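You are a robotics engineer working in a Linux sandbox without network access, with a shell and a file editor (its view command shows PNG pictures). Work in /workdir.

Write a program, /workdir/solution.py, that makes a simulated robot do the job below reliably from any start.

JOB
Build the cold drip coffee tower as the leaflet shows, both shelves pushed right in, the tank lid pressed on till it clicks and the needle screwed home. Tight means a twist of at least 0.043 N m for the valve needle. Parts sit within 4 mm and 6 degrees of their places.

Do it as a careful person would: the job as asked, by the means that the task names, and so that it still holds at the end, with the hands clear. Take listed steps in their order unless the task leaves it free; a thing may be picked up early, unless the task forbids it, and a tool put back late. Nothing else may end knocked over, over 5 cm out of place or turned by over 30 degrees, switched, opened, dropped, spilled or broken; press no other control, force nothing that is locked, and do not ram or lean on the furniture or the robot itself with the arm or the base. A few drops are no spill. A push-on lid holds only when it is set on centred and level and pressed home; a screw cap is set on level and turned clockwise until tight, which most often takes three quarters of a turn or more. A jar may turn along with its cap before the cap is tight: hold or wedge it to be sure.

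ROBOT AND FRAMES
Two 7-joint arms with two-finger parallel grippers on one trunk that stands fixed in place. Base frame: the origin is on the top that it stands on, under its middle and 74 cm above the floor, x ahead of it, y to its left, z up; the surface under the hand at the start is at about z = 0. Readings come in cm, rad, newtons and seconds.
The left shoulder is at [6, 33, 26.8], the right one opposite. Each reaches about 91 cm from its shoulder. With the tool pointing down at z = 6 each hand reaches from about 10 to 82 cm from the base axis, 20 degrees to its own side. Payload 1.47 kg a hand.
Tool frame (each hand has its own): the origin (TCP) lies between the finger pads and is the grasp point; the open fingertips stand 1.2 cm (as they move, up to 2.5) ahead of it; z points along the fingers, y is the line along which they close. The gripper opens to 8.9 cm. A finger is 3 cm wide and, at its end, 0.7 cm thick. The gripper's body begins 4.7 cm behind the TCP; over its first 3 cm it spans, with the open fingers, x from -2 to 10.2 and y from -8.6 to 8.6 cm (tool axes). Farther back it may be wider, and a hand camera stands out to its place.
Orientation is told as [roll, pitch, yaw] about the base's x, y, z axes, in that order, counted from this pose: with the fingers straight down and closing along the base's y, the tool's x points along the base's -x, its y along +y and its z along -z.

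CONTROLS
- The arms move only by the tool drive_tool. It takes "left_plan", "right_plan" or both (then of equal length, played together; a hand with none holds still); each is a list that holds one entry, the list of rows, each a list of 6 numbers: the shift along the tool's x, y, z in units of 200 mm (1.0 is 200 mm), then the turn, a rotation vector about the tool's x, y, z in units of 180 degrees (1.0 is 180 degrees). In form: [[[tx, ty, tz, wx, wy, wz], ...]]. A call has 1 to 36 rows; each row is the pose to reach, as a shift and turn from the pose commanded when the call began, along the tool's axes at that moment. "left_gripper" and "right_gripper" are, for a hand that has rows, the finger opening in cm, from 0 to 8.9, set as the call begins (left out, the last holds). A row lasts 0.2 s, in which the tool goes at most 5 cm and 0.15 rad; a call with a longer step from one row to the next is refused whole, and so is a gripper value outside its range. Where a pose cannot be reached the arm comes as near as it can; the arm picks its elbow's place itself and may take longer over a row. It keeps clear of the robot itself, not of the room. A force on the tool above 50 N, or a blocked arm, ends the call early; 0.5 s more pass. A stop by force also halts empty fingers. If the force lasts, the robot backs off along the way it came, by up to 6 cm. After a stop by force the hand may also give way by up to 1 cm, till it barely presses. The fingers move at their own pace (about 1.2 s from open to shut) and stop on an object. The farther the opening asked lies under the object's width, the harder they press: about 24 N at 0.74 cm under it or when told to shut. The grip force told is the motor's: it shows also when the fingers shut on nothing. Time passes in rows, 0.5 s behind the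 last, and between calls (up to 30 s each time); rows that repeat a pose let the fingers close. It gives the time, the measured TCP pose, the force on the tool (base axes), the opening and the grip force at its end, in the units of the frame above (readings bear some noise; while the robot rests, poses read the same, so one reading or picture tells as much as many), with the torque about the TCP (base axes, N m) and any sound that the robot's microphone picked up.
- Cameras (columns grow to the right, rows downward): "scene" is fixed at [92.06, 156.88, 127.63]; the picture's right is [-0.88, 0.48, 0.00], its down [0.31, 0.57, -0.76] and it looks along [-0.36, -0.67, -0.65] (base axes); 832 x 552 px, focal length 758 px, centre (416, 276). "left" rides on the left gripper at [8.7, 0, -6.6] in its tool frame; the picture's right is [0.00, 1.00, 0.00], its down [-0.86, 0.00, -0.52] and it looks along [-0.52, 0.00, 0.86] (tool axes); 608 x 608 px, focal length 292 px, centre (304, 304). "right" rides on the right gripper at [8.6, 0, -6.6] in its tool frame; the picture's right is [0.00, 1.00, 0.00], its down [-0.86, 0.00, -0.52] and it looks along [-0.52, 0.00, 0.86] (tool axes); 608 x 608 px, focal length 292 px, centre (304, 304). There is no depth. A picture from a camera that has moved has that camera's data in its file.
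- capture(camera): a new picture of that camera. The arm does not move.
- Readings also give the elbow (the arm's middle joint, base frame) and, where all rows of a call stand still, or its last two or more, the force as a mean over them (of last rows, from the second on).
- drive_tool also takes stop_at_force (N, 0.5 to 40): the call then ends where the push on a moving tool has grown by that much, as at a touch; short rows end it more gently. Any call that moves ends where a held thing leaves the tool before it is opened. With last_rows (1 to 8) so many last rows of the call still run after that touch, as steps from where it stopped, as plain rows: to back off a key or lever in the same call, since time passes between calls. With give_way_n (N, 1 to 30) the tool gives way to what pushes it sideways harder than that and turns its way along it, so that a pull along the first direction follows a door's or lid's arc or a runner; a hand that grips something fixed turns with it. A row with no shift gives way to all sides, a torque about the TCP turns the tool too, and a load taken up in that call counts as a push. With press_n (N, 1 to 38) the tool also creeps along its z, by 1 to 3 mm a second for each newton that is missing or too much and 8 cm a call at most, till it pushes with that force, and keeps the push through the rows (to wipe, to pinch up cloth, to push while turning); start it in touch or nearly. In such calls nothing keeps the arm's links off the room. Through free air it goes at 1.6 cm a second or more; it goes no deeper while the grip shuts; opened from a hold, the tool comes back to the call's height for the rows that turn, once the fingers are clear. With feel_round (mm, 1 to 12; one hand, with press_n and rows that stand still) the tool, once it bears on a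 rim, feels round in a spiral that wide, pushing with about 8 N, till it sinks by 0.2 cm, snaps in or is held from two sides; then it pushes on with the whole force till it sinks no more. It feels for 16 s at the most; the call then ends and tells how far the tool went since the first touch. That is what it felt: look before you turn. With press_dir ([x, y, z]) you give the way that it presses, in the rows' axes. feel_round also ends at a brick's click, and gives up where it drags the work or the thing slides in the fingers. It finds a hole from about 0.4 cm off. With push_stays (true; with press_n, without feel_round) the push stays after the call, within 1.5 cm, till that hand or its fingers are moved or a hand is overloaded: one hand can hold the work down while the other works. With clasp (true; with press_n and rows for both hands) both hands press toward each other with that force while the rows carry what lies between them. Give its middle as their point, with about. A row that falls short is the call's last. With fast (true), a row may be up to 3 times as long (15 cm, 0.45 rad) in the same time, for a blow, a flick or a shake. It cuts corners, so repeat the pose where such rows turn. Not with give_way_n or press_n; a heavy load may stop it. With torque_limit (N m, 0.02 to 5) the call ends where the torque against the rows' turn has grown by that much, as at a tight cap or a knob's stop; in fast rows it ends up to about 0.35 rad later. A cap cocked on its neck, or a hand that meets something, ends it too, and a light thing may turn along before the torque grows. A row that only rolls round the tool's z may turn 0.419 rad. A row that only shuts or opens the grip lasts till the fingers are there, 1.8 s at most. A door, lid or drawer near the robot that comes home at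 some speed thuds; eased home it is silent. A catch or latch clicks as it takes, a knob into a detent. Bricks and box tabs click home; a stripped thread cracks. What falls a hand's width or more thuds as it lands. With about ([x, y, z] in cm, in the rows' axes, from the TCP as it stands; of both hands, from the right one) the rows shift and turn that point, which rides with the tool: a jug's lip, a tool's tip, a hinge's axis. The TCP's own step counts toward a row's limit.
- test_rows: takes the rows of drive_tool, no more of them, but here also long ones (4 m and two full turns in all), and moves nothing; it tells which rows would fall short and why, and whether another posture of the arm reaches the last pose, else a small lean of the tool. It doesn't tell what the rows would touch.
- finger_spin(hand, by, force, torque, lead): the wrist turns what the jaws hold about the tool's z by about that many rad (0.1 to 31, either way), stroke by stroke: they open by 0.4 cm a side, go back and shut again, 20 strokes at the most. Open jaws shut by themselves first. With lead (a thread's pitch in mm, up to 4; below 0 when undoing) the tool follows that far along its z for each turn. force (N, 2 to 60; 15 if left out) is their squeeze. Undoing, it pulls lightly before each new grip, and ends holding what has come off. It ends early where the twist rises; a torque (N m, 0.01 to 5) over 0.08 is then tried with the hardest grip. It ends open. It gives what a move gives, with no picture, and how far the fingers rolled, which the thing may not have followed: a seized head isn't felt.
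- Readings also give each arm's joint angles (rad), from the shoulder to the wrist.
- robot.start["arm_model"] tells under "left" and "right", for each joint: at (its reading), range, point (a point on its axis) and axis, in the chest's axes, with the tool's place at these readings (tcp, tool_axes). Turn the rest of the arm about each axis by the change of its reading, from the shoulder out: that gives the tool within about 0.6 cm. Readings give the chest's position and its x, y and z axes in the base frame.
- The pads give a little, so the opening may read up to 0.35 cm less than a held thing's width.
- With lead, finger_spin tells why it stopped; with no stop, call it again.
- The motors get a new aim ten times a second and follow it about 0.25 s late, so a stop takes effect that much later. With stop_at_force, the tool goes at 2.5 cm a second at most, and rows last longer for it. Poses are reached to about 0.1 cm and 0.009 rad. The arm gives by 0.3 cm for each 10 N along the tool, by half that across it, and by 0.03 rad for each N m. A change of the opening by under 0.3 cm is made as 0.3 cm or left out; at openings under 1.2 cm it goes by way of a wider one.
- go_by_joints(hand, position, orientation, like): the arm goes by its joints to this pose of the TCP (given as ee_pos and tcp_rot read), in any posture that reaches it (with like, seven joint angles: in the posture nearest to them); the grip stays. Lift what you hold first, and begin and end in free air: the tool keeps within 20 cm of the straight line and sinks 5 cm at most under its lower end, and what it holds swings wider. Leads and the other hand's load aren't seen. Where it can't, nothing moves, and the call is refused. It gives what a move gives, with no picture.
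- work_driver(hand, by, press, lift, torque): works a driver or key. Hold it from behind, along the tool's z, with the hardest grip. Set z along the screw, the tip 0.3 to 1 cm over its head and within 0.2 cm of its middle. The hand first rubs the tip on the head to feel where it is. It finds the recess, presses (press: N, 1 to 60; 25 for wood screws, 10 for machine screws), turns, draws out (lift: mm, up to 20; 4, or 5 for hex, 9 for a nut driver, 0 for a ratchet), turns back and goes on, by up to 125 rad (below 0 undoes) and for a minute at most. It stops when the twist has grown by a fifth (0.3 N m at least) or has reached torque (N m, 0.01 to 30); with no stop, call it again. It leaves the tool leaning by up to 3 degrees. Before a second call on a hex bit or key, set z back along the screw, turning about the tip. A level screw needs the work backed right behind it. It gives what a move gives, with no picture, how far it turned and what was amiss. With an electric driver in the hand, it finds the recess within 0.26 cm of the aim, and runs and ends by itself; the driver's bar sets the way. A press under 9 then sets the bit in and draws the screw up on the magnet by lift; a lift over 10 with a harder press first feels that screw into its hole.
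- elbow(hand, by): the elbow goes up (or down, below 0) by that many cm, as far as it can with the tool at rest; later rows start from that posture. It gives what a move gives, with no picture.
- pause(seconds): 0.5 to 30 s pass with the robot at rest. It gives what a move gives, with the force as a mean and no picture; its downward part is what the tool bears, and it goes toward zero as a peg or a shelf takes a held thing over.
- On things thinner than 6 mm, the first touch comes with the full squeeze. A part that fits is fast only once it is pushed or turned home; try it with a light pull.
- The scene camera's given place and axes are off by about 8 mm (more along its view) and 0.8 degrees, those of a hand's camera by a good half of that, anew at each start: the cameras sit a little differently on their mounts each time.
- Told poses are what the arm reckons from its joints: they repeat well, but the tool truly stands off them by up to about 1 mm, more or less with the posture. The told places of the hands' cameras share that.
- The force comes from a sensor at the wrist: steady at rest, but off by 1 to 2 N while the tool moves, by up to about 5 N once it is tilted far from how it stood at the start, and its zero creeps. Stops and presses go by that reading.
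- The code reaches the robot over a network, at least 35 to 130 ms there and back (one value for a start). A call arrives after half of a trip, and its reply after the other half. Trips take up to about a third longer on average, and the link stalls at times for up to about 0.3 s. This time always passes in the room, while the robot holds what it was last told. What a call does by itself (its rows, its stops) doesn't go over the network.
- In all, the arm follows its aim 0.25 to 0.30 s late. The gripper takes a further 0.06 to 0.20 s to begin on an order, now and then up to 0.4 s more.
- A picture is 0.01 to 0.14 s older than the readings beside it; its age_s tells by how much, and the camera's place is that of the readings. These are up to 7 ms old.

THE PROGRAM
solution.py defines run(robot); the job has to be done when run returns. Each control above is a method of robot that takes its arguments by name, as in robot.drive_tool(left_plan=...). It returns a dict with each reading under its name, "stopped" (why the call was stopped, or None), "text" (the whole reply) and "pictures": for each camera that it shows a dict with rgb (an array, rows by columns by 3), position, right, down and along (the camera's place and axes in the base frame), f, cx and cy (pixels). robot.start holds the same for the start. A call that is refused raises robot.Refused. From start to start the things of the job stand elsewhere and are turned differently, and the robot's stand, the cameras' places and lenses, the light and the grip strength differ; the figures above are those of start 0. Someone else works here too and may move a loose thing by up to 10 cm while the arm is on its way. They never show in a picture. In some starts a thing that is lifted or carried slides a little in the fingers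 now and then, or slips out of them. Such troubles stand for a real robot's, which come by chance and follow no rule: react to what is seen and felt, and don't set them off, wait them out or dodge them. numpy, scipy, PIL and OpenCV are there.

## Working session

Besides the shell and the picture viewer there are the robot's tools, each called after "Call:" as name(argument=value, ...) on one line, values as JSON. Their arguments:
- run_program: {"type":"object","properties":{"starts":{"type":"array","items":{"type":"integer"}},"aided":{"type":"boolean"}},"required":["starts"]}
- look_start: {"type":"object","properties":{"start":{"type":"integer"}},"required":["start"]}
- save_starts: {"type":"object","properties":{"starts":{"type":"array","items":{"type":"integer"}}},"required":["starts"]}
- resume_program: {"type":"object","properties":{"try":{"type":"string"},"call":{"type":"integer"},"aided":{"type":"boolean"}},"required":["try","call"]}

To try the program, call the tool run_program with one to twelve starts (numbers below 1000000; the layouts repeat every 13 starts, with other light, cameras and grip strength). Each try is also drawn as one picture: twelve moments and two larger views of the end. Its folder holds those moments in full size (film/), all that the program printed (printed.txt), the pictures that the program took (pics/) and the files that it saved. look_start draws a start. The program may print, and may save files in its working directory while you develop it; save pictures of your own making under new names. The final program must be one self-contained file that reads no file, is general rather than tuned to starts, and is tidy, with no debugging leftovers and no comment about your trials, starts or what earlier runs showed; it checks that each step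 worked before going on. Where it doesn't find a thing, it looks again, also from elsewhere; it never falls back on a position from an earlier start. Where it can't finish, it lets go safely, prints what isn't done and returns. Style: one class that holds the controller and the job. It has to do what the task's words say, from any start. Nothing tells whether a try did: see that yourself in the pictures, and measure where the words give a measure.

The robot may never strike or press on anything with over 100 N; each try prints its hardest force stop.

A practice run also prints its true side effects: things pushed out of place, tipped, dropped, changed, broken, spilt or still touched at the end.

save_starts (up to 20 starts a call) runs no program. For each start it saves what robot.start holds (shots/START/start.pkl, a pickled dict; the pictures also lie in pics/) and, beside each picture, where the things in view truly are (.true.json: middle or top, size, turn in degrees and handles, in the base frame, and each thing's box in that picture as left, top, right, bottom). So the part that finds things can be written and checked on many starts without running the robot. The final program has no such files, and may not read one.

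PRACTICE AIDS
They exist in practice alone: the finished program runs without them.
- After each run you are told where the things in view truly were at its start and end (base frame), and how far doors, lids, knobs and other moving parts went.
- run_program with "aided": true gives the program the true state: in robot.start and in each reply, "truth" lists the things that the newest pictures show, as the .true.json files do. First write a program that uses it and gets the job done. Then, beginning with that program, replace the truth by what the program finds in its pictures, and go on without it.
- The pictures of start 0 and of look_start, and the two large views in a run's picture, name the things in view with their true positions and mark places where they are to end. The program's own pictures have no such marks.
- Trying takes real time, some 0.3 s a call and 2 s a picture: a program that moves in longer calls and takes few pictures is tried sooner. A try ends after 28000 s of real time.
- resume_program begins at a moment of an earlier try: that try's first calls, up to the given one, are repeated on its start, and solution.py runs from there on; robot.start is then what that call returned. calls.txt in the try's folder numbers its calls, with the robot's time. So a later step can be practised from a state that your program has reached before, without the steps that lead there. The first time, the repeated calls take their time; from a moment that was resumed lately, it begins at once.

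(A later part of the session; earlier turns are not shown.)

```bash
cd /workdir; cat dev/see.py
```

```text
from functools import lru_cache

import cv2
from core import *

# Colours against the table top: log brightness, log red/green, log blue/green, and their spreads.
COLOURS = {
    "table": (-0.08, 0.0, 0.0, 0.19, 0.018, 0.02),
    "glass": (0.05, -0.055, 0.0, 0.22, 0.02, 0.025),
    "white": (0.5, 0.01, 0.0, 0.15, 0.03, 0.035),
    "paper": (0.35, 0.045, -0.07, 0.22, 0.02, 0.03),
    "slate": (-0.5, -0.018, 0.045, 0.16, 0.018, 0.022),
    "rubber": (-0.9, 0.02, 0.05, 0.28, 0.022, 0.028),
    "coffee": (-1.0, 0.11, -0.02, 0.3, 0.035, 0.035),
    "teal": (-0.2, -0.52, 0.03, 0.35, 0.16, 0.05),
    "blue": (-0.2, -0.23, 0.22, 0.3, 0.07, 0.07),
    "gold": (-0.15, 0.18, -0.78, 0.5, 0.13, 0.22),
    "brown": (-0.5, 0.22, -0.14, 0.25, 0.04, 0.05),
    "wood": (-0.15, 0.26, -0.37, 0.4, 0.045, 0.085),
}
LABELS = {name: i for i, name in enumerate([*COLOURS, "other", "hidden"])}
LABELS["coffee"] = LABELS["rubber"]


def disc(radius, bottom, top, x=0.0):
    return (x, 0, bottom, top, radius, radius, radius)


SOCKET = disc(0.8, 3.2, 4.5, 5.5)
# Each shape: its colour, its slabs and its holes, as x, y, bottom, top, half sizes, corner radius.
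SHAPES = {
    "base": ("slate", [(0, 0, 0, 2.6, 8.49, 5.99, 0.8)],
             [disc(3.0, 1, 2.6), (-5.2, 0, 1, 2.6, 0.65, 2.05, 0), (5.2, 0, 1, 2.6, 0.65, 2.05, 0)]),
    "block": ("wood", [(0, 0, 0, 2.3, 8.5, 4, 0.8), SOCKET], []),
    "upright": ("wood", [(0, y, low, high, 0.6, half, 0.05) for y, low, high, half in (
        (0, 10.85, 21.3, 3), (0, 0, 1.7, 2), (0, 1.7, 9.7, 3), (1.95, 9.7, 10.85, 1.05), (1.95, 21.3, 22.45, 1.05),
        (0, 22.45, 23.6, 3), (0, 23.6, 24.5, 2.1))], []),
    "shelf": ("wood", [(0, 0, 0, 1, 7.59, 2.99, 0.5), (0, -4.2, 0, 1, 1.39, 1.99, 0.5)],
              [disc(2.06, -1, 1), (-5.2, 2.4, -1, 1, 0.65, 1.6, 0), (5.2, 2.4, -1, 1, 0.65, 1.6, 0)]),
    "carafe": ("glass", [disc(2.88, 0, 7.2)], [disc(2.68, 1, 7.2)]),
    "ring": ("white", [disc(2.88, 0.8, 1.7), disc(2.52, 0, 0.8)], [disc(2.05, 1, 1.7)]),
    "collar": ("rubber", [disc(2.59, 0.8, 1.8), disc(1.98, 0, 0.8)], [disc(1.65, 0, 1.8)]),
    "glass": ("glass", [disc(2.48, 1.6, 6.1), disc(1.52, 0, 1.6)], [disc(2.28, 2, 6.1)]),
    "basket": ("coffee", [disc(2.67, 3, 4), disc(2.13, 0, 3)], [disc(1.88, 3, 4)]),
    "plate": ("teal", [disc(2.4, 0.6, 0.9), disc(1.75, 0, 0.6), disc(0.65, 0.9, 2.4)], []),
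    "nozzle": ("gold", [disc(2.59, 1.15, 2.3), disc(1.98, 0, 1.15)], [disc(1.65, 1, 2.3)]),
    "tank": ("blue", [disc(2.88, 1.1, 7.1), disc(1.52, 0, 1.1)], [disc(2.68, 2, 7.1)]),
    "lid": ("brown", [disc(2.89, 0.7, 1.6), disc(2.55, 0, 0.7)], [disc(0.4, 0, 1.6)]),
    "needle": ("gold", [disc(1.18, 7, 8.5), disc(0.25, 0.5, 7)], []),
    "leaflet": ("paper", [(0, 0, -0.3, 0, 21, 14.85, 0.05)], []),
}
RACK_SLOTS = (0.0, -5.5)
SHAPES["rack"] = ("wood", SHAPES["block"][1] + [(x, 0, 2.3, 25.1, 0.6, 3, 0.05) for x in RACK_SLOTS], [])
CLEAR, FLAT = ("carafe", "glass", "tank"), ("ring", "collar", "nozzle", "lid")
AT_REST = {"needle": frame((7.67, 0, 0.21), spin("y", -1.43)), "leaflet": frame((0, 0, 13.6), spin("x", 1.04))}
# The tilts, in degrees, at which a part that has fallen over may come to rest.
FALLS = {**dict.fromkeys(CLEAR + FLAT, (90, 180)), "basket": (78, 180), "plate": (143,), "upright": (90, -90)}
# Further colours in which bare metal and glass may show, by kind and by whether it has fallen over.
ALIKE = {("needle", False): ["wood"], ("basket", True): ["table", "slate", "glass"],
         ("carafe", True): ["white"], ("glass", True): ["white"]}
CAMERA = frame((8.65, 0, -6.57), spin("y", -0.543) @ spin("z", np.pi / 2))
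ON_TABLE = np.array([1.0, 1.0, 0, 0, 0, 0.1])


def kind_of(name):
    return name.split()[-1]


def layer_of(kind):
    return "print" if kind == "leaflet" else "labels"


def apart(a, b):
    return np.linalg.norm(a[:2, 3] - b[:2, 3])


def nudge(change):
    return frame(change[:3], Rotation.from_rotvec(change[3:]).as_matrix())


def solids(slabs, pose=np.eye(4)):
    return [solid(pose, (x, y, (low + high) / 2), (half_x - r, half_y - r, (high - low) / 2), r)
            for x, y, low, high, half_x, half_y, r in slabs]


@lru_cache(None)
def outline(slab, spacing):
    """Points round a slab's footprint, and their outward normals."""
    def steps(length):
        count = round(length / spacing)
        return (np.arange(count) + 0.5) / max(count, 1)

    x, y, _, _, half_x, half_y, radius = slab
    inner, rows = np.array([half_x - radius, half_y - radius, 0]), []
    for k, signs in enumerate([(1, 1, 0), (-1, 1, 0), (-1, -1, 0), (1, -1, 0)]):
        corner, side = inner * signs + (x, y, 0), 2 * inner[k % 2]
        rows += [(corner, heading((k + t) * np.pi / 2)) for t in steps(radius * np.pi / 2)]
        rows += [(corner + t * side * heading((k + 2) * np.pi / 2), heading((k + 1) * np.pi / 2)) for t in steps(side)]
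    centres, normals = np.reshape(rows, (-1, 2, 3)).transpose(1, 0, 2)
    return centres + radius * normals, normals


def in_material(kind, points):
    _, slabs, holes = SHAPES[kind]
    return (distance_to(solids(slabs), points) < 0) & (distance_to(solids(holes), points) > 0)


@lru_cache(None)
def rims(kind):
    """Points and tangents of a shape's level edges."""
    _, slabs, holes = SHAPES[kind]
    edges = []
    for slab, level, outward in ([(s, k, 1) for s in slabs for k in (2, 3)] + [(h, 3, -1) for h in holes]):
        points, normals = outline(slab, {"leaflet": 1.0, "upright": 0.12}.get(kind, 0.25))
        points, out, away = points + slab[level] * UP, 0.05 * outward * normals, 0.05 * UP * (2 * level - 5)
        sharp = in_material(kind, points - out - away) & ~in_material(kind, points + out - away)
        sharp &= ~in_material(kind, points - out + away)
        edges.append(np.c_[points, np.cross(UP, normals)][sharp])
    return np.vstack(edges)


def edges_from(kind, eye):
    """A shape's level edges and its upright outlines, as seen from a point in its own frame."""
    edges = [rims(kind)]
    for slab in SHAPES[kind][1]:
        points = outline(slab, 0.04)[0]
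        bearing = np.angle(((points - eye) @ [1, 1j, 0]) / ((points.mean(axis=0) - eye) @ [1, 1j, 0]))
        if np.ptp(bearing) < 3:
            edges += [[np.r_[points[i] + z * UP, UP]] for i in (bearing.argmin(), bearing.argmax())
                      for z in np.arange(slab[2] + 0.25, slab[3] - 0.2, 0.3)]
    return np.vstack(edges)


def height_of(name):
    return max(slab[3] for slab in SHAPES[kind_of(name)][1])


def waist_of(kind):
    """The middle of a shape's first slab, which is its widest."""
    return UP * np.mean(SHAPES[kind][1][0][2:4])


def resting(kind, fall=0):
    """The pose of a thing on the table as it is meant to stand, or else tipped by some degrees."""
    if not fall:
        return AT_REST.get(kind, np.eye(4))
    turn = spin("y", np.radians(fall))
    corners = [(side * slab[4], 0, z) for slab in SHAPES[kind][1] for side in (1, -1) for z in slab[2:4]]
    return frame((-turn[0, 2] * height_of(kind) / 2, 0, -min(corners @ turn[2])), turn)


@lru_cache(None)
def probes(kind, fall=0):
    """Points where a resting shape shows its colours, those colours, and points just clear of it."""
    colour, slabs, holes = SHAPES[kind]
    rest = resting(kind, fall)
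    if kind == "basket":
        colour, slabs, holes = ("white", slabs, holes) if fall else (colour, [disc(1.8, 3.7, 4)], [])
    elif kind in ("ring", "collar", "plate", "nozzle", "lid"):
        slabs = slabs[:1]
    pick, inside, colours = np.random.default_rng(0).choice, [], []
    for slab in slabs:
        size, height = max(slab[4:6]), slab[3] - slab[2]
        points, normals = outline(slab, size / 5)
        inset = size if slab == SOCKET or size < 0.3 else 3.3 if kind == "leaflet" else min(0.15 * size, 0.8, *slab[4:6])
        within = np.vstack([points - inset * normals + z * UP
                            for z in np.linspace(slab[3] - 0.1, slab[2] + 0.1, int(height / 1.2) + 1)])
        within = within[(distance_to(solids(holes), within) > 0) | (kind in CLEAR)]
        inside += list(pick(within, 48 // len(slabs)))
        colours += [LABELS["gold" if slab == SOCKET else colour]] * (48 // len(slabs))
    level = apply(rest, waist_of(kind))[2]
    grid = np.mgrid[-20:20:0.3, -20:20:0.3, level:level + 1].reshape(3, -1).T
    around = grid[np.abs(distance_to(solids(SHAPES[kind][1], rest), grid) - min(0.6 + 0.65 * level, 3)) < 0.2]
    if kind == "leaflet":
        around = apply(rest, points + 3.2 * normals)
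    return apply(rest, inside), np.array(colours), pick(around, 32)


def tint_of(rgb):
    logs = np.log(cv2.GaussianBlur(rgb.astype(np.float32), (0, 0), 1.0) + 8)
    return np.dstack([logs.mean(axis=2), logs[..., 0] - logs[..., 1], logs[..., 2] - logs[..., 1]])


def label_colours(rgb, table):
    """Names the colour of each pixel, given about how the table top shows in this camera."""
    tint = tint_of(rgb)
    coarse = tint[::4, ::4]
    grey = np.all(np.abs(coarse - table) < (0.35, 0.018, 0.018), axis=2)
    tint -= np.median(coarse[grey], axis=0) if grey.sum() > 2000 else table
    grey = np.all(np.abs(coarse) < [0.45, 0.025, 0.025], axis=2).astype(np.float32)
    light = cv2.GaussianBlur(grey * coarse[..., 0], (0, 0), 8) / (cv2.GaussianBlur(grey, (0, 0), 8) + 0.05)
    tint[..., 0] -= cv2.resize(light, tint.shape[1::-1])
    costs = [cv2.transform(((tint - c[:3]) / c[3:]) ** 2, np.full((1, 3), 0.5)) + np.log(c[3:].prod())
             for c in np.array(list(COLOURS.values()), np.float32)]
    nearest = np.argmin(costs + [np.full(tint.shape[:2], 2.0, np.float32)], axis=0)
    nearest[(rgb.max(axis=2) > 246) & (rgb.min(axis=2) > 180)] = LABELS["white"]
    return np.array(list(LABELS.values()), np.uint8)[nearest]


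def label_print(rgb):
    """Labels as paper the wide patches that are dense with fine dark marks."""
    light = np.log(cv2.GaussianBlur(rgb.astype(np.float32), (0, 0), 0.7).mean(axis=2) + 8)
    ink = cv2.morphologyEx(light, cv2.MORPH_BLACKHAT, np.ones((7, 7))) > 0.15
    dense = (cv2.GaussianBlur(ink.astype(np.float32), (0, 0), 6) > 0.035).astype(np.uint8)
    return LABELS["paper"] * cv2.morphologyEx(dense, cv2.MORPH_OPEN, cv2.getStructuringElement(cv2.MORPH_ELLIPSE, (41, 41)))


def find_edges(image, pixels, normals, reach):
    """The distance to the clearest edge across each pixel, and that edge's contrast."""
    steps = np.arange(-reach - 1, reach + 1.01, 0.25)
    profile = 0
    for aside in (-1, 0, 1):
        spots = (pixels + aside * normals[:, ::-1] * [-1, 1])[:, None] + steps[:, None] * normals[:, None]
        profile = profile + cv2.remap(image, spots.astype(np.float32), None, cv2.INTER_CUBIC) / 3
    contrast = np.linalg.norm(profile[:, 4:] - profile[:, :-4], axis=2)
    before, here, after = contrast[:, :-2], contrast[:, 1:-1], contrast[:, 2:]
    merit = (here >= after) * (here > before) * np.sqrt(here) * np.exp(-(steps[3:-3] / reach) ** 2 / 2)
    best = np.arange(len(pixels)), merit.argmax(axis=1)
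    before, here, after, found = before[best], here[best], after[best], merit[best] > 0
    between = 0.125 * (before - after) / np.minimum(before - 2 * here + after, -1e-6)
    return (steps[3:-3][best[1]] + between) * found, here * found


class See(Core):
    def __init__(self, robot):
        super().__init__(robot)
        self.mounts = {"left": CAMERA, "right": CAMERA, "scene": np.eye(4)}
        self.table_tints = {}
        self.hold = None

    def solids_of(self, name, pose):
        return solids(SHAPES[kind_of(name)][1], pose)

    # ---- seeing ----

    def look(self, camera=None):
        """A labelled picture from the working hand's camera, or from the one named."""
        camera = camera or self.hand
        picture = self.call("capture", camera=camera)["pictures"][camera]
        rgb = np.ascontiguousarray(picture["rgb"])
        lab = cv2.cvtColor(rgb.astype(np.float32) / 255, cv2.COLOR_RGB2Lab)
        tool = self.measured(camera) if camera in HANDS else frame(
            picture["position"], Rotation.from_matrix(np.c_[picture["right"], picture["down"], picture["along"]]).as_matrix())
        view = dict(hand=camera, tool=tool, f=picture["f"], centre=np.array([picture["cx"], picture["cy"]]) - 0.5,
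                    lab=cv2.GaussianBlur(lab, (0, 0), 0.7), rgb=rgb, print=label_print(rgb))
        view["sight"] = self.sight_of(view)
        if camera not in self.table_tints:
            self.table_tints[camera] = self.table_tint(view)
        view["labels"] = label_colours(rgb, self.table_tints[camera])
        view["labels"][view["sight"] < np.inf] = view["print"][view["sight"] < np.inf] = LABELS["hidden"]
        return view

    def table_tint(self, view):
        """The commonest colour between the arms' feet and the hands' first places, which is the table top's."""
        corners = [chain["points"][0] for chain in self.chains.values()] + [self.robot.start[f"{hand}_ee_pos"] for hand in HANDS]
        spots = self.rng.dirichlet(np.full(4, 0.6), 1500) @ corners * [1, 1, 0]
        tints = self.sample({**view, "tint": tint_of(view["rgb"])}, "tint", spots[self.sample(view, "sight", spots) == np.inf])
        alike = np.all(np.abs(tints[:, None] - tints) < (0.2, 0.012, 0.012), axis=2)
        return np.median(tints[alike[alike.sum(axis=1).argmax()]], axis=0)

    def sight_of(self, view):
        """How far the camera sees at each pixel before the robot is in the way."""
        camera, sight = self.camera(view), np.full(view["lab"].shape[:2], np.inf, np.float32)
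        covers, body = [], [MAST]
        for hand in HANDS:
            arm, balls = self.arm_balls(self.reading("joint angles", hand), hand)[1][0], hand_balls(self.reading("opening", hand))
            balls[:, :3] = apply(self.measured(hand), balls[:, :3])
            if hand == view["hand"]:
                covers = [(0.0, balls[first + np.array(part)]) for first in (0, 13)
                          for part in (range(9), (5, 8, 9), (9, 10), (10, 11))]
                sight[int(view["centre"][1] + 0.78 * view["f"]):] = 0
            body += [arm[:12]] if hand == view["hand"] else [arm, balls]
        covers += [(np.linalg.norm(ball[:3] - camera[:3, 3]), ball[None]) for ball in np.vstack(body)]
        round_ball, drawn = unit(np.random.default_rng(0).normal(size=(150, 3))), sight.copy()
        for distance, balls in sorted(covers, key=lambda cover: -cover[0]):
            points = (balls[:, None, :3] + balls[:, None, 3:] * round_ball).reshape(-1, 3)
            points = points[(points - camera[:3, 3]) @ camera[:3, 2] > 1]
            if len(points):
                cv2.fillConvexPoly(drawn, cv2.convexHull(self.project(view, points).astype(np.int32)), distance)
        sight[:3] = sight[-3:] = sight[:, :3] = sight[:, -3:] = 0
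        return np.minimum(sight, drawn)

    def camera(self, view):
        return view["tool"] @ self.mounts[view["hand"]]

    def project(self, view, points, camera=None):
        camera = self.camera(view) if camera is None else camera
        local = (points - camera[:3, 3]) @ camera[:3, :3]
        return local[..., :2] / np.maximum(local[..., 2:], 0.01) * view["f"] + view["centre"]

    def sample(self, view, layer, points):
        pixels = np.clip(self.project(view, points) + 0.5, 0, np.array(view[layer].shape[1::-1]) - 1).astype(int)
        return view[layer][pixels[..., 1], pixels[..., 0]]

    def visible_edges(self, view, name, pose):
        """Those edges of a thing, in its own frame, that nothing hides from the camera."""
        eye = self.camera(view)[:3, 3]
        edges = edges_from(kind_of(name), apply(np.linalg.inv(pose), eye))
        points = apply(pose, edges[:, :3])
        in_sight = self.sample(view, "sight", points) > np.linalg.norm(points - eye, axis=1)
        edges, points = edges[in_sight], points[in_sight]
        depths = np.r_[0.2, 0.4, np.arange(0.8, 32, 0.8)]
        rays = points[:, None] + np.minimum(depths, np.linalg.norm(eye - points, axis=1)[:, None])[..., None] \
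            * unit(eye - points)[:, None]
        things = {other: at for other, at in self.things.items() if other not in CLEAR and apart(at, pose) < 35}
        if self.held:
            things[self.held] = view["tool"] @ self.hold
        screens = [s for other, at in {**things, name: pose}.items() for s in self.solids_of(other, at)]
        return edges[np.all(distance_to(screens, rays) > -0.03, axis=1)]

    def fit(self, views, name, pose, slack, reach=0.5, pivot=None, mount_slack=np.zeros(6)):
        """Moves a pose, and if asked the camera's mount, till the thing's edges lie on those seen.

        Gives the pose, the mount and the share of the edges that were found.
        """
        pivot = standing(pose[:3, 3], yaw_of(pose)) if pivot is None else pivot
        slack, change = np.r_[slack, mount_slack], np.zeros(12)
        free = np.flatnonzero(slack)

        def moved(change):
            return pivot @ nudge(change[:6]) @ np.linalg.inv(pivot) @ pose

        def pixels(view, points, change):
            return self.project(view, apply(moved(change), points), self.camera(view) @ nudge(change[6:]))

        for stage, share in enumerate((1, 0.7, 0.5, 0.35, 0.2, 0.1, 0, 0)):
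            if stage % 3 == 0:
                visible = [(view, self.visible_edges(view, name, moved(change))) for view in views]
                visible = [(view, edges) for view, edges in visible if len(edges) > 8]
            if not visible:
                return pose, self.mounts[self.hand], 0.0
            rows = []
            for view, edges in visible:
                at = pixels(view, edges[:, :3], change)
                normals = unit(pixels(view, edges[:, :3] + 0.01 * edges[:, 3:], change) - at)[:, ::-1] * [-1, 1]
                distance = np.linalg.norm(apply(moved(change), edges[:, :3]) - self.camera(view)[:3, 3], axis=1)
                width = 1.5 + share * reach * view["f"] / np.median(distance)
                offsets, contrast = find_edges(view["lab"], at, normals, width)
                slopes = [((pixels(view, edges[:, :3], change + 1e-4 * np.eye(12)[j]) - at) * normals).sum(axis=1) / 1e-4
                          for j in free]
                rows.append(np.c_[offsets, contrast, np.full(len(at), width), np.transpose(slopes)])
            rows = np.vstack(rows)
            (offsets, contrast, width), slopes, step = rows[:, :3].T, rows[:, 3:], np.zeros(len(free))
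            for _ in range(6):
                miss = offsets - slopes @ step
                weights = contrast ** 2 / (contrast ** 2 + 2) / (1 + (3 * miss / width) ** 2) ** 1.5 / width ** 2
                step = np.linalg.solve(slopes.T @ (slopes * weights[:, None]) + np.diag(slack[free] ** -2.0),
                                       slopes.T @ (weights * offsets) - change[free] / slack[free] ** 2)
            change[free] += step
        found = np.sum((np.abs(miss) < 0.9) & (contrast > 1.2)) / max(len(miss), 45)
        return moved(change), self.mounts[self.hand] @ nudge(change[6:]), found

    def colour_match(self, views, kind, places, fall=0, level=0.0):
        """How well a thing resting at each place (x, y, yaw) suits the colours in each view."""
        inside, colours, around = probes(kind, fall)
        local = np.vstack([inside, around])
        flat = (places[:, :2] @ [1, 1j])[:, None] + np.exp(1j * places[:, 2:]) * (local @ [1, 1j, 0])
        points = np.dstack([flat.real, flat.imag, np.broadcast_to(local[:, 2] + level, flat.shape)])
        own, matches = colours[0], []
        for view in views:
            on, off = np.split(self.sample(view, layer_of(kind), points), [len(inside)], axis=1)
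            hits = (on == colours) + 0.6 * np.isin(on, [LABELS[colour] for colour in ALIKE.get((kind, bool(fall)), ())])
            filled = hits.sum(axis=1) / (0.7 * (on != LABELS["hidden"]).sum(axis=1) + 0.3 * len(inside))
            matches.append(filled * ((off == LABELS["table"]).mean(axis=1) + 2 * (off != own).mean(axis=1)) / 3)
        return np.array(matches)

    def search(self, views, name, near=None, fall=0):
        """The merit and the pose of the likeliest place for a thing on the table."""
        kind = kind_of(name)
        (inside, colours, _), rest = probes(kind, fall), resting(kind, fall)
        turned = kind not in FALLS or kind == "upright" or fall % 180 > 0
        others = [s for s in self.obstacles([name]) if s[2] - s[14] < 0.5]

        def allowed(places):
            centres = np.c_[places[:, :2], np.ones(len(places))]
            within = np.linalg.norm(centres[:, :2] - ((30, 0) if near is None else near[:2]), axis=1)
            return places[(within < (95 if near is None else 13)) & (distance_to(others, centres) > (1 if turned else 2.2))]

        places, seed = [np.zeros((0, 3))], colours.min()
        for view in views:
            pixels = np.argwhere(view[layer_of(kind)] == seed)[:, ::-1]
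            if len(pixels):
                count, camera = (12000 if turned else 2500) * (1 if near is None else 2), self.camera(view)
                rays = np.c_[(self.rng.choice(pixels, count) - view["centre"]) / view["f"], np.ones(count)]
                rays, probe = rays @ camera[:3, :3].T, self.rng.choice(inside[colours == seed], count)
                hits = camera[:3, 3] + rays * ((probe[:, 2] - camera[2, 3]) / np.minimum(rays[:, 2], -0.01))[:, None]
                yaws = self.rng.uniform(-np.pi, np.pi, count) * turned
                flat = hits @ [1, 1j, 0] - np.exp(1j * yaws) * (probe @ [1, 1j, 0])
                seeds = allowed(np.c_[flat.real, flat.imag, yaws])
                places.append(seeds[np.argsort(-self.colour_match([view], kind, seeds, fall)[0])[:400]])
        places = np.vstack(places)
        if not len(places):
            return 0.0, None
        for spread, keep in ((1.0, 24), (0.5, 12), (0.25, 8), (0.12, 5), (0, 3)):
            ranked, places = places[np.argsort(-(self.colour_match(views, kind, places, fall) ** 2).sum(axis=0))], []
            while len(ranked) and len(places) < keep:
                places.append(ranked[0])
                ranked = ranked[(np.linalg.norm(ranked[:, :2] - ranked[0, :2], axis=1) > 3)
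                                | (np.cos(ranked[:, 2] - ranked[0, 2]) < 0.8)]
            if spread:
                jitter = self.rng.normal(size=(80, 1, 3)) * spread * [1, 1, 0.12 * turned]
                places = allowed((np.reshape(places, (-1, 3)) + jitter * (np.arange(80) > 0)[:, None, None]).reshape(-1, 3))
        best = 0.0, None
        if turned and kind in FALLS:
            # Colours tell little about which way a fallen part points.
            places = [place + (0, 0, np.pi) for place in places[1:]] + places[1:] + [places[0] + (0, 0, a) for a in TURNS]
        for place in places:
            pose, matches = standing((*place[:2], 0), place[2]), self.colour_match(views, kind, place[None], fall)[:, 0]
            shown = [np.mean(self.sample(view, "sight", apply(pose, inside)) == np.inf) > 0.7 for view in views]
            chosen = [i for i in np.argsort(-matches)[:3] if shown[i] or matches[i] == matches.max()]
            fitted, _, found = self.fit([views[i] for i in chosen], name, pose @ rest, ON_TABLE * [1, 1, 1, 1, 1, 2 * turned],
                                        2.5 if kind == "leaflet" else 1.0 if fall else 0.6, pose)
            pose = fitted @ np.linalg.inv(rest)
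            merit = found * self.colour_match(views, kind, np.array([[*pose[:2, 3], yaw_of(pose)]]), fall)[chosen].mean()
            if merit > best[0]:
                best = merit, fitted
        return best
```

```bash
cd /workdir; sed -n 1,410p dev/job.py
```

```text
from contextlib import suppress

from see import *

# Width between the pads, and the height of the fingertips over the part's foot.
GRIPS = {"carafe": (5.76, 4.4), "ring": (5.76, 0.88), "collar": (5.18, 0.95), "glass": (4.96, 4.5),
         "basket": (5.34, 2.2), "plate": (1.3, 1.05), "nozzle": (5.18, 1.25), "tank": (5.76, 4.2),
         "lid": (5.78, 0.78), "base": (3.4, 1.2), "upright": (1.2, 20.7), "shelf": (2.78, 0.28), "needle": (2.36, 0)}
COLLAR_SQUEEZE = 3.6
UPRIGHTS = {"first upright": 5.2, "second upright": -5.2}
SHELVES = {"lower shelf": 10.67, "upper shelf": 22.2}
# What each round part sits on, and how deep it goes in there.
SEATS = {"carafe": ("base", 1.78), "ring": ("carafe", 0.8), "collar": ("lower shelf", 0.8), "glass": ("collar", 1.6),
         "basket": ("glass", 3.0), "plate": ("basket", 0.6), "nozzle": ("upper shelf", 1.15), "tank": ("nozzle", 1.1),
         "lid": ("tank", 0.7), "needle": ("lid", 6.4)}
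ORDER = ["carafe", "ring", *UPRIGHTS, "lower shelf", "collar", "glass", "basket", "plate", "upper shelf", "nozzle",
         "tank", "lid", "needle"]
# The ring is sought last, since the basket's rim looks much like it.
LOOSE = [*SHELVES, *sorted(SEATS, key="ring".__eq__)]
# The needle is tight at 0.043 N m; the strokes go on till the wrist reads well over that.
LEAST_TWIST, AMPLE_TWIST = 0.048, 0.055


def aimed(point, yaw, lean, seen):
    """The tool pose whose camera has a point at the place `seen` in its own frame."""
    pose = tool_pose((0, 0, 0), yaw, lean)
    return shifted(pose, np.asarray(point) - apply(pose @ CAMERA, seen))


def grasps_of(kind):
    """Tool poses in a part's own frame, each with its cost."""
    width, tips = GRIPS[kind]
    back = frame((0, 0, -tip_length(COLLAR_SQUEEZE if kind == "collar" else width)))
    if kind == "upright":
        return [(tool_pose(UP * tips, yaw) @ back, 0) for yaw in (np.pi / 2, -np.pi / 2)]
    if kind == "shelf":
        return [(tool_pose((0, y, tips + up), side * np.pi / 2, -side * lean) @ back, cost - side) for side in (1, -1)
                for lean, y, up, cost in ((0.1, -5.2, 0, 1), (0.3, -5.2, 0.27, 8), (-0.4, -4.7, 0.42, 16), (-0.75, -4.7, 0.85, 20))]
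    if kind == "needle":
        return [(tool_pose(UP * 7.75, np.pi, -angle) @ back @ frame((0.5, 0, deep)), cost)
                for angle, deep, cost in ((0.55, 0.48, 1), (0.8, 0.6, 0), (1.05, 0.76, 1), (1.3, 0.95, 2), (1.55, 0.8, 4))]
    if kind == "base":
        return [(tool_pose((0, y, tips + 1.2 * abs(lean)), yaw, lean) @ back, 10 * abs(lean))
                for lean in (0, 0.3, -0.3) for y in (4.3, -4.3) for yaw in (0, np.pi)]
    grasps = []
    for lean in (0, 0.2, 0.4, -0.25, -0.5):
        # A leaning finger's low corner has to clear a ledge under the grip.
        aside = 1.05 if kind == "collar" and lean >= 0 else 0.7 * np.sign(lean) * (kind in ("plate", "nozzle"))
        rise = 0.8 * abs(lean) * (kind in ("plate", "nozzle"))
        grasps += [(tool_pose(UP * (tips + rise), yaw, lean) @ back @ frame((aside, 0, 0)), 25 * abs(lean)) for yaw in TURNS]
    return grasps


def has_fallen(name, pose):
    return kind_of(name) in FALLS and pose[2, 2] < 0.9


def girth(kind):
    return 2 * SHAPES[kind][1][0][5]


def righted(kind, hold):
    """The most nearly upright pose on the table to which the hand can turn a fallen part, if any."""
    balls, square = hand_balls(girth(kind)), standing((0, 0, 0), np.arctan2(hold[1, 0], hold[1, 1]))
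    falls = (0, 85, -85) if height_of(kind) > 3 else (40, -40, 55, -55, 70, -70, 80, -80)
    for fall in falls * int(abs(hold[1, 2]) < 0.7):
        rest = resting(kind, fall) @ square
        if min(apply(rest @ np.linalg.inv(hold), balls[:, :3])[:, 2] - balls[:, 3]) > 0.15:
            return rest
    return None


def righting_grasps(kind, pose):
    """Grasps of a fallen part across its waist, leaning toward its top so that it can be turned up.

    Where that leaves no room, a tall part can be taken by its ends and laid down elsewhere.
    """
    waist, pointing, grasps = apply(pose, waist_of(kind)), np.arctan2(pose[1, 2], pose[0, 2]), []
    corner, tip = waist - UP * min(waist[2] - 0.25, 1.3), tip_length(COLLAR_SQUEEZE if kind == "collar" else girth(kind))
    for bearing in TURNS if pose[2, 2] < -0.99 else [pointing]:
        for lean in (1.2, 1.1, 0.95, 0.8, 0.4, 0.1, -0.1, -0.45, -0.6):
            tool = tool_pose(corner, bearing + np.pi * (lean < 0), lean) @ frame((1.5 * np.sign(lean), 0, -tip))
            rest = righted(kind, np.linalg.inv(tool) @ pose)
            if rest is not None:
                grasps.append((tool, 12 * np.arccos(rest[2, 2]) + abs(lean - 0.95)))
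    if 3 < height_of(kind) < FULL_OPEN and abs(pose[2, 2]) < 0.3:
        middle, back = apply(pose, UP * height_of(kind) / 2) * [1, 1, 0], frame((0, 0, -tip_length(height_of(kind))))
        grasps += [(tool_pose(middle + UP * (0.3 + 1.5 * abs(lean)), pointing + side * np.pi / 2, lean) @ back, 25 + 9 * abs(lean))
                   for side in (1, -1) for lean in (0, 0.4, -0.4)]
    return [(np.linalg.inv(pose) @ tool, cost) for tool, cost in grasps]


def balls_round(name):
    """Spheres that cover a thing, in its own frame."""
    balls = []
    for x, y, low, high, half_x, half_y, _ in SHAPES[kind_of(name)][1]:
        radius = min(half_x, half_y, max((high - low) / 2, 1.0))
        along = [np.linspace(-half + radius, half - radius, int(np.ceil(half / radius))) if half > radius else [0]
                 for half in (half_x, half_y, (high - low) / 2)]
        balls += [(x + i, y + j, (low + high) / 2 + k, 1.1 * radius) for i in along[0] for j in along[1] for k in along[2]]
    return np.array(balls)


class Job(See):
    def __init__(self, robot):
        super().__init__(robot)
        self.built = ["base"]
        self.ways_out = []
        self.table = None
        self.width, self.lay = 0.0, None
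        self.mark_room()

    def note(self, *a):
        pass

    # ---- finding things ----

    def reach_to(self, points, hand=None):
        """How far points lie from the axis of an arm."""
        return np.linalg.norm(np.asarray(points)[..., :2] - self.chains[hand or self.hand]["points"][0, :2], axis=-1)

    def view_point(self, point, distance, lowest, yaws=TURNS, costs=np.zeros(12)):
        """Looks at a point from about that distance, with the TCP no lower than `lowest`."""
        options = [(aimed(point, yaw, lean, distance * unit((0, -0.25, 1))), cost + 2 * abs(lean - 0.3))
                   for yaw, cost in zip(yaws, costs) for lean in (-0.3, 0, 0.2, 0.4, 0.6, 0.8, 1.0)]
        poses = np.array([shifted(pose, UP * max(0, lowest - pose[2, 3])) for pose, _ in options])
        targets = point + UP + 2.5 * np.array([heading(angle) for angle in TURNS[::2]])
        rays = np.linspace(targets, (poses @ CAMERA)[:, None, :3, 3], 30)[4:]
        screened = (distance_to(self.obstacles(["leaflet"]), rays) < 0).any(axis=0).mean(axis=1)
        costs = np.array([cost for _, cost in options]) + 8 * screened + 0.5 * np.maximum(0, 20 - self.reach_to(poses[:, :3, 3]))
        try:
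            self.go(poses[:, None], FULL_OPEN, costs=costs, least=2.5)
        except RuntimeError:
            return []
        return [self.look()]

    def other_yaws(self):
        """Yaws that show a thing from another side than the hand sees it now."""
        return yaw_of(self.aim) + np.pi + TURNS[3:10]

    def find(self, name, views, near=None, least=0.3):
        merit, pose = self.search(views, name, near)
        self.note("search", name, merit, pose)
        if merit > least:
            self.things[name] = pose
            self.astray.pop(name, None)
        return merit > least

    def recognise(self, views, name, near=None):
        """The merit and the pose of the likeliest way in which a thing stands or lies on the table."""
        finds = [(self.search(views, name, near, fall), fall) for fall in (0, *FALLS.get(kind_of(name), ()))]
        self.note("recognise", name, *[f"{fall}:{merit:.2f}" for (merit, _), fall in finds])
        return max(((merit * (0.87 if fall == 180 else 1), pose) for (merit, pose), fall in finds), key=lambda find: find[0])

    def free_slots(self, name):
        """The poses in which an upright can stand in the parts block."""
        slots = [self.things["block"] @ standing((x, 0, 0.6), yaw) for yaw in (0, np.pi) for x in RACK_SLOTS]
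        others = [self.things[other] for other in UPRIGHTS if other != name and other in self.things]
        return [slot for slot in slots if all(apart(slot, other) > 2 for other in others)]

    def in_berth(self, views, name, last):
        """Tells whether a part has dropped into its place on the tower or in the parts block, and notes where."""
        berths = self.free_slots(name)[:2] if name in UPRIGHTS else []
        if name in ORDER and ORDER.index(name) == len(self.built) - 1:
            berths.append(self.place_of(name))
        for berth in [berth for berth in berths if apart(berth, frame(last)) < 8]:
            inside, colours, _ = probes(kind_of(name))
            points = apply(berth @ np.linalg.inv(resting(kind_of(name))), inside)
            pose, _, found = self.fit(views, name, berth, [0.3, 0.3, 0.4, 0, 0, 0])
            self.note("berth", name, found, [np.mean(self.sample(view, "labels", points) == colours) for view in views])
            if found > 0.55 and (name in CLEAR or any(np.mean(self.sample(view, "labels", points) == colours) > 0.5 for view in views)):
                self.things[name] = pose
                return True
        return False

    def hunt(self, name, last):
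        """Looks for a thing round the place where it last was, then all over the table."""
        self.things.pop(name, None)
        self.astray[name], close, best = last, 26 + height_of("rack" if name == "block" else name), (0.0, None)
        middle = self.things["base"][:3, 3] if "base" in self.things else last
        around = [middle + radius * heading(angle) for radius in (22, 48) for angle in TURNS[1::2]]
        spots = [(last, close + 10), (last, 50)] + [(spot, 50) for spot in sorted(around, key=lambda spot: np.linalg.norm(spot - last))]
        for count, (spot, distance) in enumerate(spots):
            views = self.view_point(spot, distance, 0.7 * distance, self.other_yaws() if count == 1 else TURNS)
            if count < 2 and self.in_berth(views, name, last):
                break
            merit, pose = self.recognise(views, name)
            if merit > 0.2:
                views += self.view_point(pose[:3, 3], close, 0.7 * close, self.other_yaws())
                best = max(best, self.recognise(views, name, pose[:3, 3]), key=lambda find: find[0])
            if best[0] > max(0.28, 0.45 - 0.05 * count):
                self.things[name] = best[1]
                break
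        else:
            raise RuntimeError(f"the {name} is nowhere to be seen")
        self.note("hunted", name, self.things[name])
        del self.astray[name]

    def calibrate(self, views):
        """Measures the base together with the camera's place on the hand."""
        for reach in (1.5, 0.5):
            self.things["base"], self.mounts[self.hand], found = self.fit(
                views, "base", self.things["base"], ON_TABLE, reach, mount_slack=np.repeat([0.5, 0.01], 3))
        self.note("calibrated", found, self.things["base"], self.mounts[self.hand][:3, 3])
        return found > 0.6

    def swap_hands(self):
        self.hand = HANDS[self.hand == "left"]

    def park(self):
        """Takes the arm up and out of the other arm's way."""
        shoulder = self.chains[self.hand]["points"][0]
        options = [(tool_pose(shoulder * [1, 1, 0] + 41 * UP + radius * heading(bearing), bearing + turn),
                    0.2 * (35 - radius) + 4 * abs(bearing - 0.8 * np.sign(shoulder[1])))
                   for bearing in np.arange(-0.8, 0.9, 0.2) for radius in (27, 35) for turn in (2, 3, 4)]
        self.go([[pose] for pose, _ in options], FULL_OPEN, costs=np.array([cost for _, cost in options]), least=4)

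    def survey(self):
        """Finds all things; the arm nearer to the base is to build."""
        views, scene = [], self.look("scene")
        self.find("leaflet", [scene], least=0.2)
        self.mark_room()
        for self.hand in HANDS:
            self.line(shifted(self.aim, UP * (42 - self.aim[2, 3])))
        for self.hand, side in zip(HANDS, (1, -1)):
            poses = [aimed((36 - inward / 2, side * (30 - inward), 0), side * np.pi / 2, 0.54, (0, 0, 54)) for inward in (0, 6, 12)]
            self.go([[pose] for pose in poses], FULL_OPEN, costs=np.array([0, 2, 4]))
            views.append(self.look())
        for name in ("rack", "base"):
            self.find(name, views)
        if "base" not in self.things:
            self.hunt("base", np.array([40.0, 0, 0]))
        self.mark_room()
        base = self.things["base"][:3, 3]
        self.hand = HANDS[int(base[1] > 0)]
        self.park()
        self.swap_hands()
        views = [view for view in views if view["hand"] == self.hand]
        for angle in TURNS[::2]:
            views += self.view_point(base + 30 * heading(angle), 50, 36)
        self.calibrate(views)
        if "leaflet" in self.things or self.find("leaflet", [scene, *views], least=0.2):
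            views += self.view_point(self.things["leaflet"][:3, 3], 50, 36)
            self.find("leaflet", [scene, *views], self.things["leaflet"][:3, 3])
            self.mark_room()
        for name in [name for name in ["rack", *LOOSE] if not self.find(name, views)]:
            self.hunt(name, base)
        self.mark_room()
        feet = [pose[:3, 3] for pose in self.things.values()] + [chain["points"][0] for chain in self.chains.values()]
        self.table = ConvexHull(np.array(feet)[:, :2]).equations
        self.things["block"] = self.things.pop("rack")
        for name, x in zip(UPRIGHTS, RACK_SLOTS):
            self.things[name] = self.things["block"] @ frame((x, 0, 0.6))
        return views

    def measure_base(self, views=()):
        """Measures the base from close by on all sides, and settles which side is its front."""
        for _ in range(3):
            close, aside = [], np.array([0, -0.3, 0.3, -0.6, 0.6])
            for yaw in TURNS[::3]:
                close += self.view_point(self.things["base"][:3, 3] + 2.6 * UP, 22, 11, yaw + aside, 3 * np.abs(aside))
            if self.find("base", close, self.things["base"][:3, 3]) and self.calibrate([*views, *close]):
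                return self.choose_front()
            views = ()
            self.hunt("base", self.things["base"][:3, 3])
        raise RuntimeError("the base could not be measured")

    def refit(self, view, name, slack, reach=0.3, least=0.35):
        """Measures a thing anew near its known place; gives the share of its edges seen, or 0 if it is not there."""
        before = self.things[name]
        pose, _, found = self.fit([view], name, before, slack, reach)
        self.note("refit", name, found, pose[:3, 3] - before[:3, 3], pose)
        if found < least:
            return 0.0
        self.things[name] = pose
        return found

    # ---- handling ----

    def settle(self, goal):
        """Drives to a pose; gives the correction for what the arm still stood off it."""
        self.line(goal, hold=2)
        error = goal @ np.linalg.inv(self.measured())
        self.line(error @ goal, hold=2)
        return error

    def back_out(self):
        while self.ways_out:
            with suppress(OutOfReach):
                self.line(self.ways_out.pop(), step=2)

    def let_go(self, opening):
        self.things[self.held] = self.measured() @ self.hold
        self.held, self.load = None, np.zeros((0, 4))
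        self.grip(min(opening, FULL_OPEN))

    def locate(self, name, least=0.42):
        """Measures a part that is to be picked; tells whether it was as expected, and else finds it anew."""
        view, pose = self.look(), self.things[name]
        fallen = has_fallen(name, pose)
        turned, raised = fallen or name not in SEATS or name == "needle", pose[2, 3] > 0.7 and not fallen
        found = self.refit(view, name, [1, 1, 0.5 * raised, 0, 0, 0.1 * turned], 0.5, 0.25 if fallen else least)
        if found < 0.7 and name in FLAT and not raised and abs(pose[2, 2]) > 0.99:
            flipped = standing(pose[:3, 3] * [1, 1, 0]) @ resting(name, 0 if fallen else 180)
            flipped, _, better = self.fit([view], name, flipped, ON_TABLE)
            self.note("flipped", better)
            if better > max(found + 0.2, 0.6):
                self.things[name] = flipped
                self.back_out()
                return False
        if not found:
            self.back_out()
            if name in UPRIGHTS:
                self.follow_block()
            self.hunt(name, pose[:3, 3] * [1, 1, 0])
        return found > 0

    def follow_block(self):
        """Finds the parts block anew, and with it the uprights that stand in it."""
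        before = self.things["block"]
        try:
            self.hunt("block", before[:3, 3])
        finally:
            change = self.things.setdefault("block", before) @ np.linalg.inv(before)
        for name in UPRIGHTS:
            if name in self.things and apart(self.things[name], before) < 6:
                self.things[name] = change @ self.things[name]

    def is_gripping(self, name):
        """Tells whether the shut fingers have the part between them; the soft collar shows by the force alone."""
        if name == "collar":
            return self.reading("gripper_force") > 3.5
        return abs(self.reading("opening") - self.width) < 0.5

    def grasp(self, name, onward=()):
        """Shuts the fingers on a part, in a posture from which it can be moved by those offsets; gives the grasp."""
        kind = kind_of(name)
        for _ in range(5):
            if name in self.astray:
                self.hunt(name, self.astray[name])
            fallen = has_fallen(name, self.things[name])
            grasps, costs = zip(*(righting_grasps(kind, self.things[name]) if fallen else grasps_of(kind)))
            opening, lift = FULL_OPEN if fallen else GRIPS[kind][0] + 2.2, UP * (6 if name in UPRIGHTS and not fallen else 9)
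            self.grip(opening)
            routes = [[shifted(self.things[name] @ grasp, offset) for offset in (lift, lift / 2, 0 * lift, *onward)]
                      for grasp in grasps]
            on_tower = name in SEATS and apart(self.things[name], self.things["base"]) < 3
            near, least = ([name, *self.neighbours(name)], -0.5) if on_tower else ([name], 0.3)
            grasp = grasps[self.go(routes, opening, near, np.array(costs), least)]
            self.width = (height_of(kind) if abs(grasp[2, 1]) > 0.7 else girth(kind)) if fallen else GRIPS[kind][0]
            if not self.locate(name):
                continue
            self.ways_out = [shifted(self.things[name] @ grasp, lift)]
            self.line(shifted(self.things[name] @ grasp, UP * 4))
            blocked = self.line(self.things[name] @ grasp, step=0.5, hold=2, stop_at_force=6)
            if name not in UPRIGHTS and not fallen and not self.locate(name, 0.27):
                continue
            miss = (self.measured() - self.things[name] @ grasp)[:3, 3]
            if np.abs(miss[:2]).max() > 0.15 and not blocked:
                self.line(self.things[name] @ grasp, step=0.5, hold=2)
            if abs(miss[2]) < 0.25:
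                self.grip(COLLAR_SQUEEZE if name == "collar" else 0)
                self.note("grip", name, self.reading("opening"), self.reading("gripper_force"), miss)
                if self.is_gripping(name):
                    return grasp
            self.note("missed", name, miss, self.reading("opening"))
            self.grip(opening)
            self.back_out()
            if name != "base":
                self.astray[name] = self.things[name][:3, 3] * [1, 1, 0]
        raise RuntimeError("it could not be gripped")

    def pick(self, name):
        grasp, balls = self.grasp(name), balls_round(name)
        pose = self.things.pop(name)
        hold = np.linalg.inv(self.measured()) @ pose
        self.lay = shifted(pose, apply(pose, UP * height_of(name) / 2) * [-1, -1, 0]) if has_fallen(name, pose) else None
        self.held, self.hold = name, shifted(hold, (0, -(hold @ grasp)[1, 3], 0))
        self.load = np.c_[apply(self.hold, balls[:, :3]), balls[:, 3]]
        self.line(shifted(self.aim, UP * 2.5), step=0.4)
        self.back_out()
        if not self.is_gripping(name):
            self.lose()

    def check_hold(self, view):
        """Measures how the held thing sits in the fingers, where it may have slid."""
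        tool, opening = view["tool"], float(self.reading("opening"))
        if not self.is_gripping(self.held):
            self.lose()
        squash = np.diag([1, opening / GRIPS["collar"][0] if self.held == "collar" else 1, 1, 1])
        expected, hanging = tool @ squash @ self.hold, self.held in UPRIGHTS

        def change_within(slack, reach):
            pose, _, found = self.fit([view], self.held, expected, slack, reach, tool)
            change = np.linalg.inv(tool) @ pose @ np.linalg.inv(expected) @ tool
            self.note("hold", self.held, found, change[:3, 3], np.degrees(Rotation.from_matrix(change[:3, :3]).as_rotvec()))
            return change, found

        firm, firm_found = change_within([0.3, 0.05, 0.005, 0.01, 0.1 if hanging else 0.002, 0.01], 0.3)
        slid, slid_found = change_within([0.5, 0.05, 0.005 if hanging else 0.5, 0.01, 0.1, 0.01], 0.7)
        plain = abs(slid[2, 3]) > 0.2 or abs(slid[0, 2]) > 0.045
        if max(firm_found, slid_found) < 0.35:
            raise RuntimeError("it does not sit in the fingers as it should")
        self.hold = (slid if slid_found > firm_found + (0.04 if plain else 0.22) else firm) @ self.hold

    def lower(self, place, depth, stride=0.11):
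        """Lowers the held thing into a place, feeling round for the way in."""
        goal = place @ np.linalg.inv(self.hold)
        self.line(shifted(goal, UP * (self.aim[2, 3] - goal[2, 3])))
        self.ways_out.append(self.aim)
```

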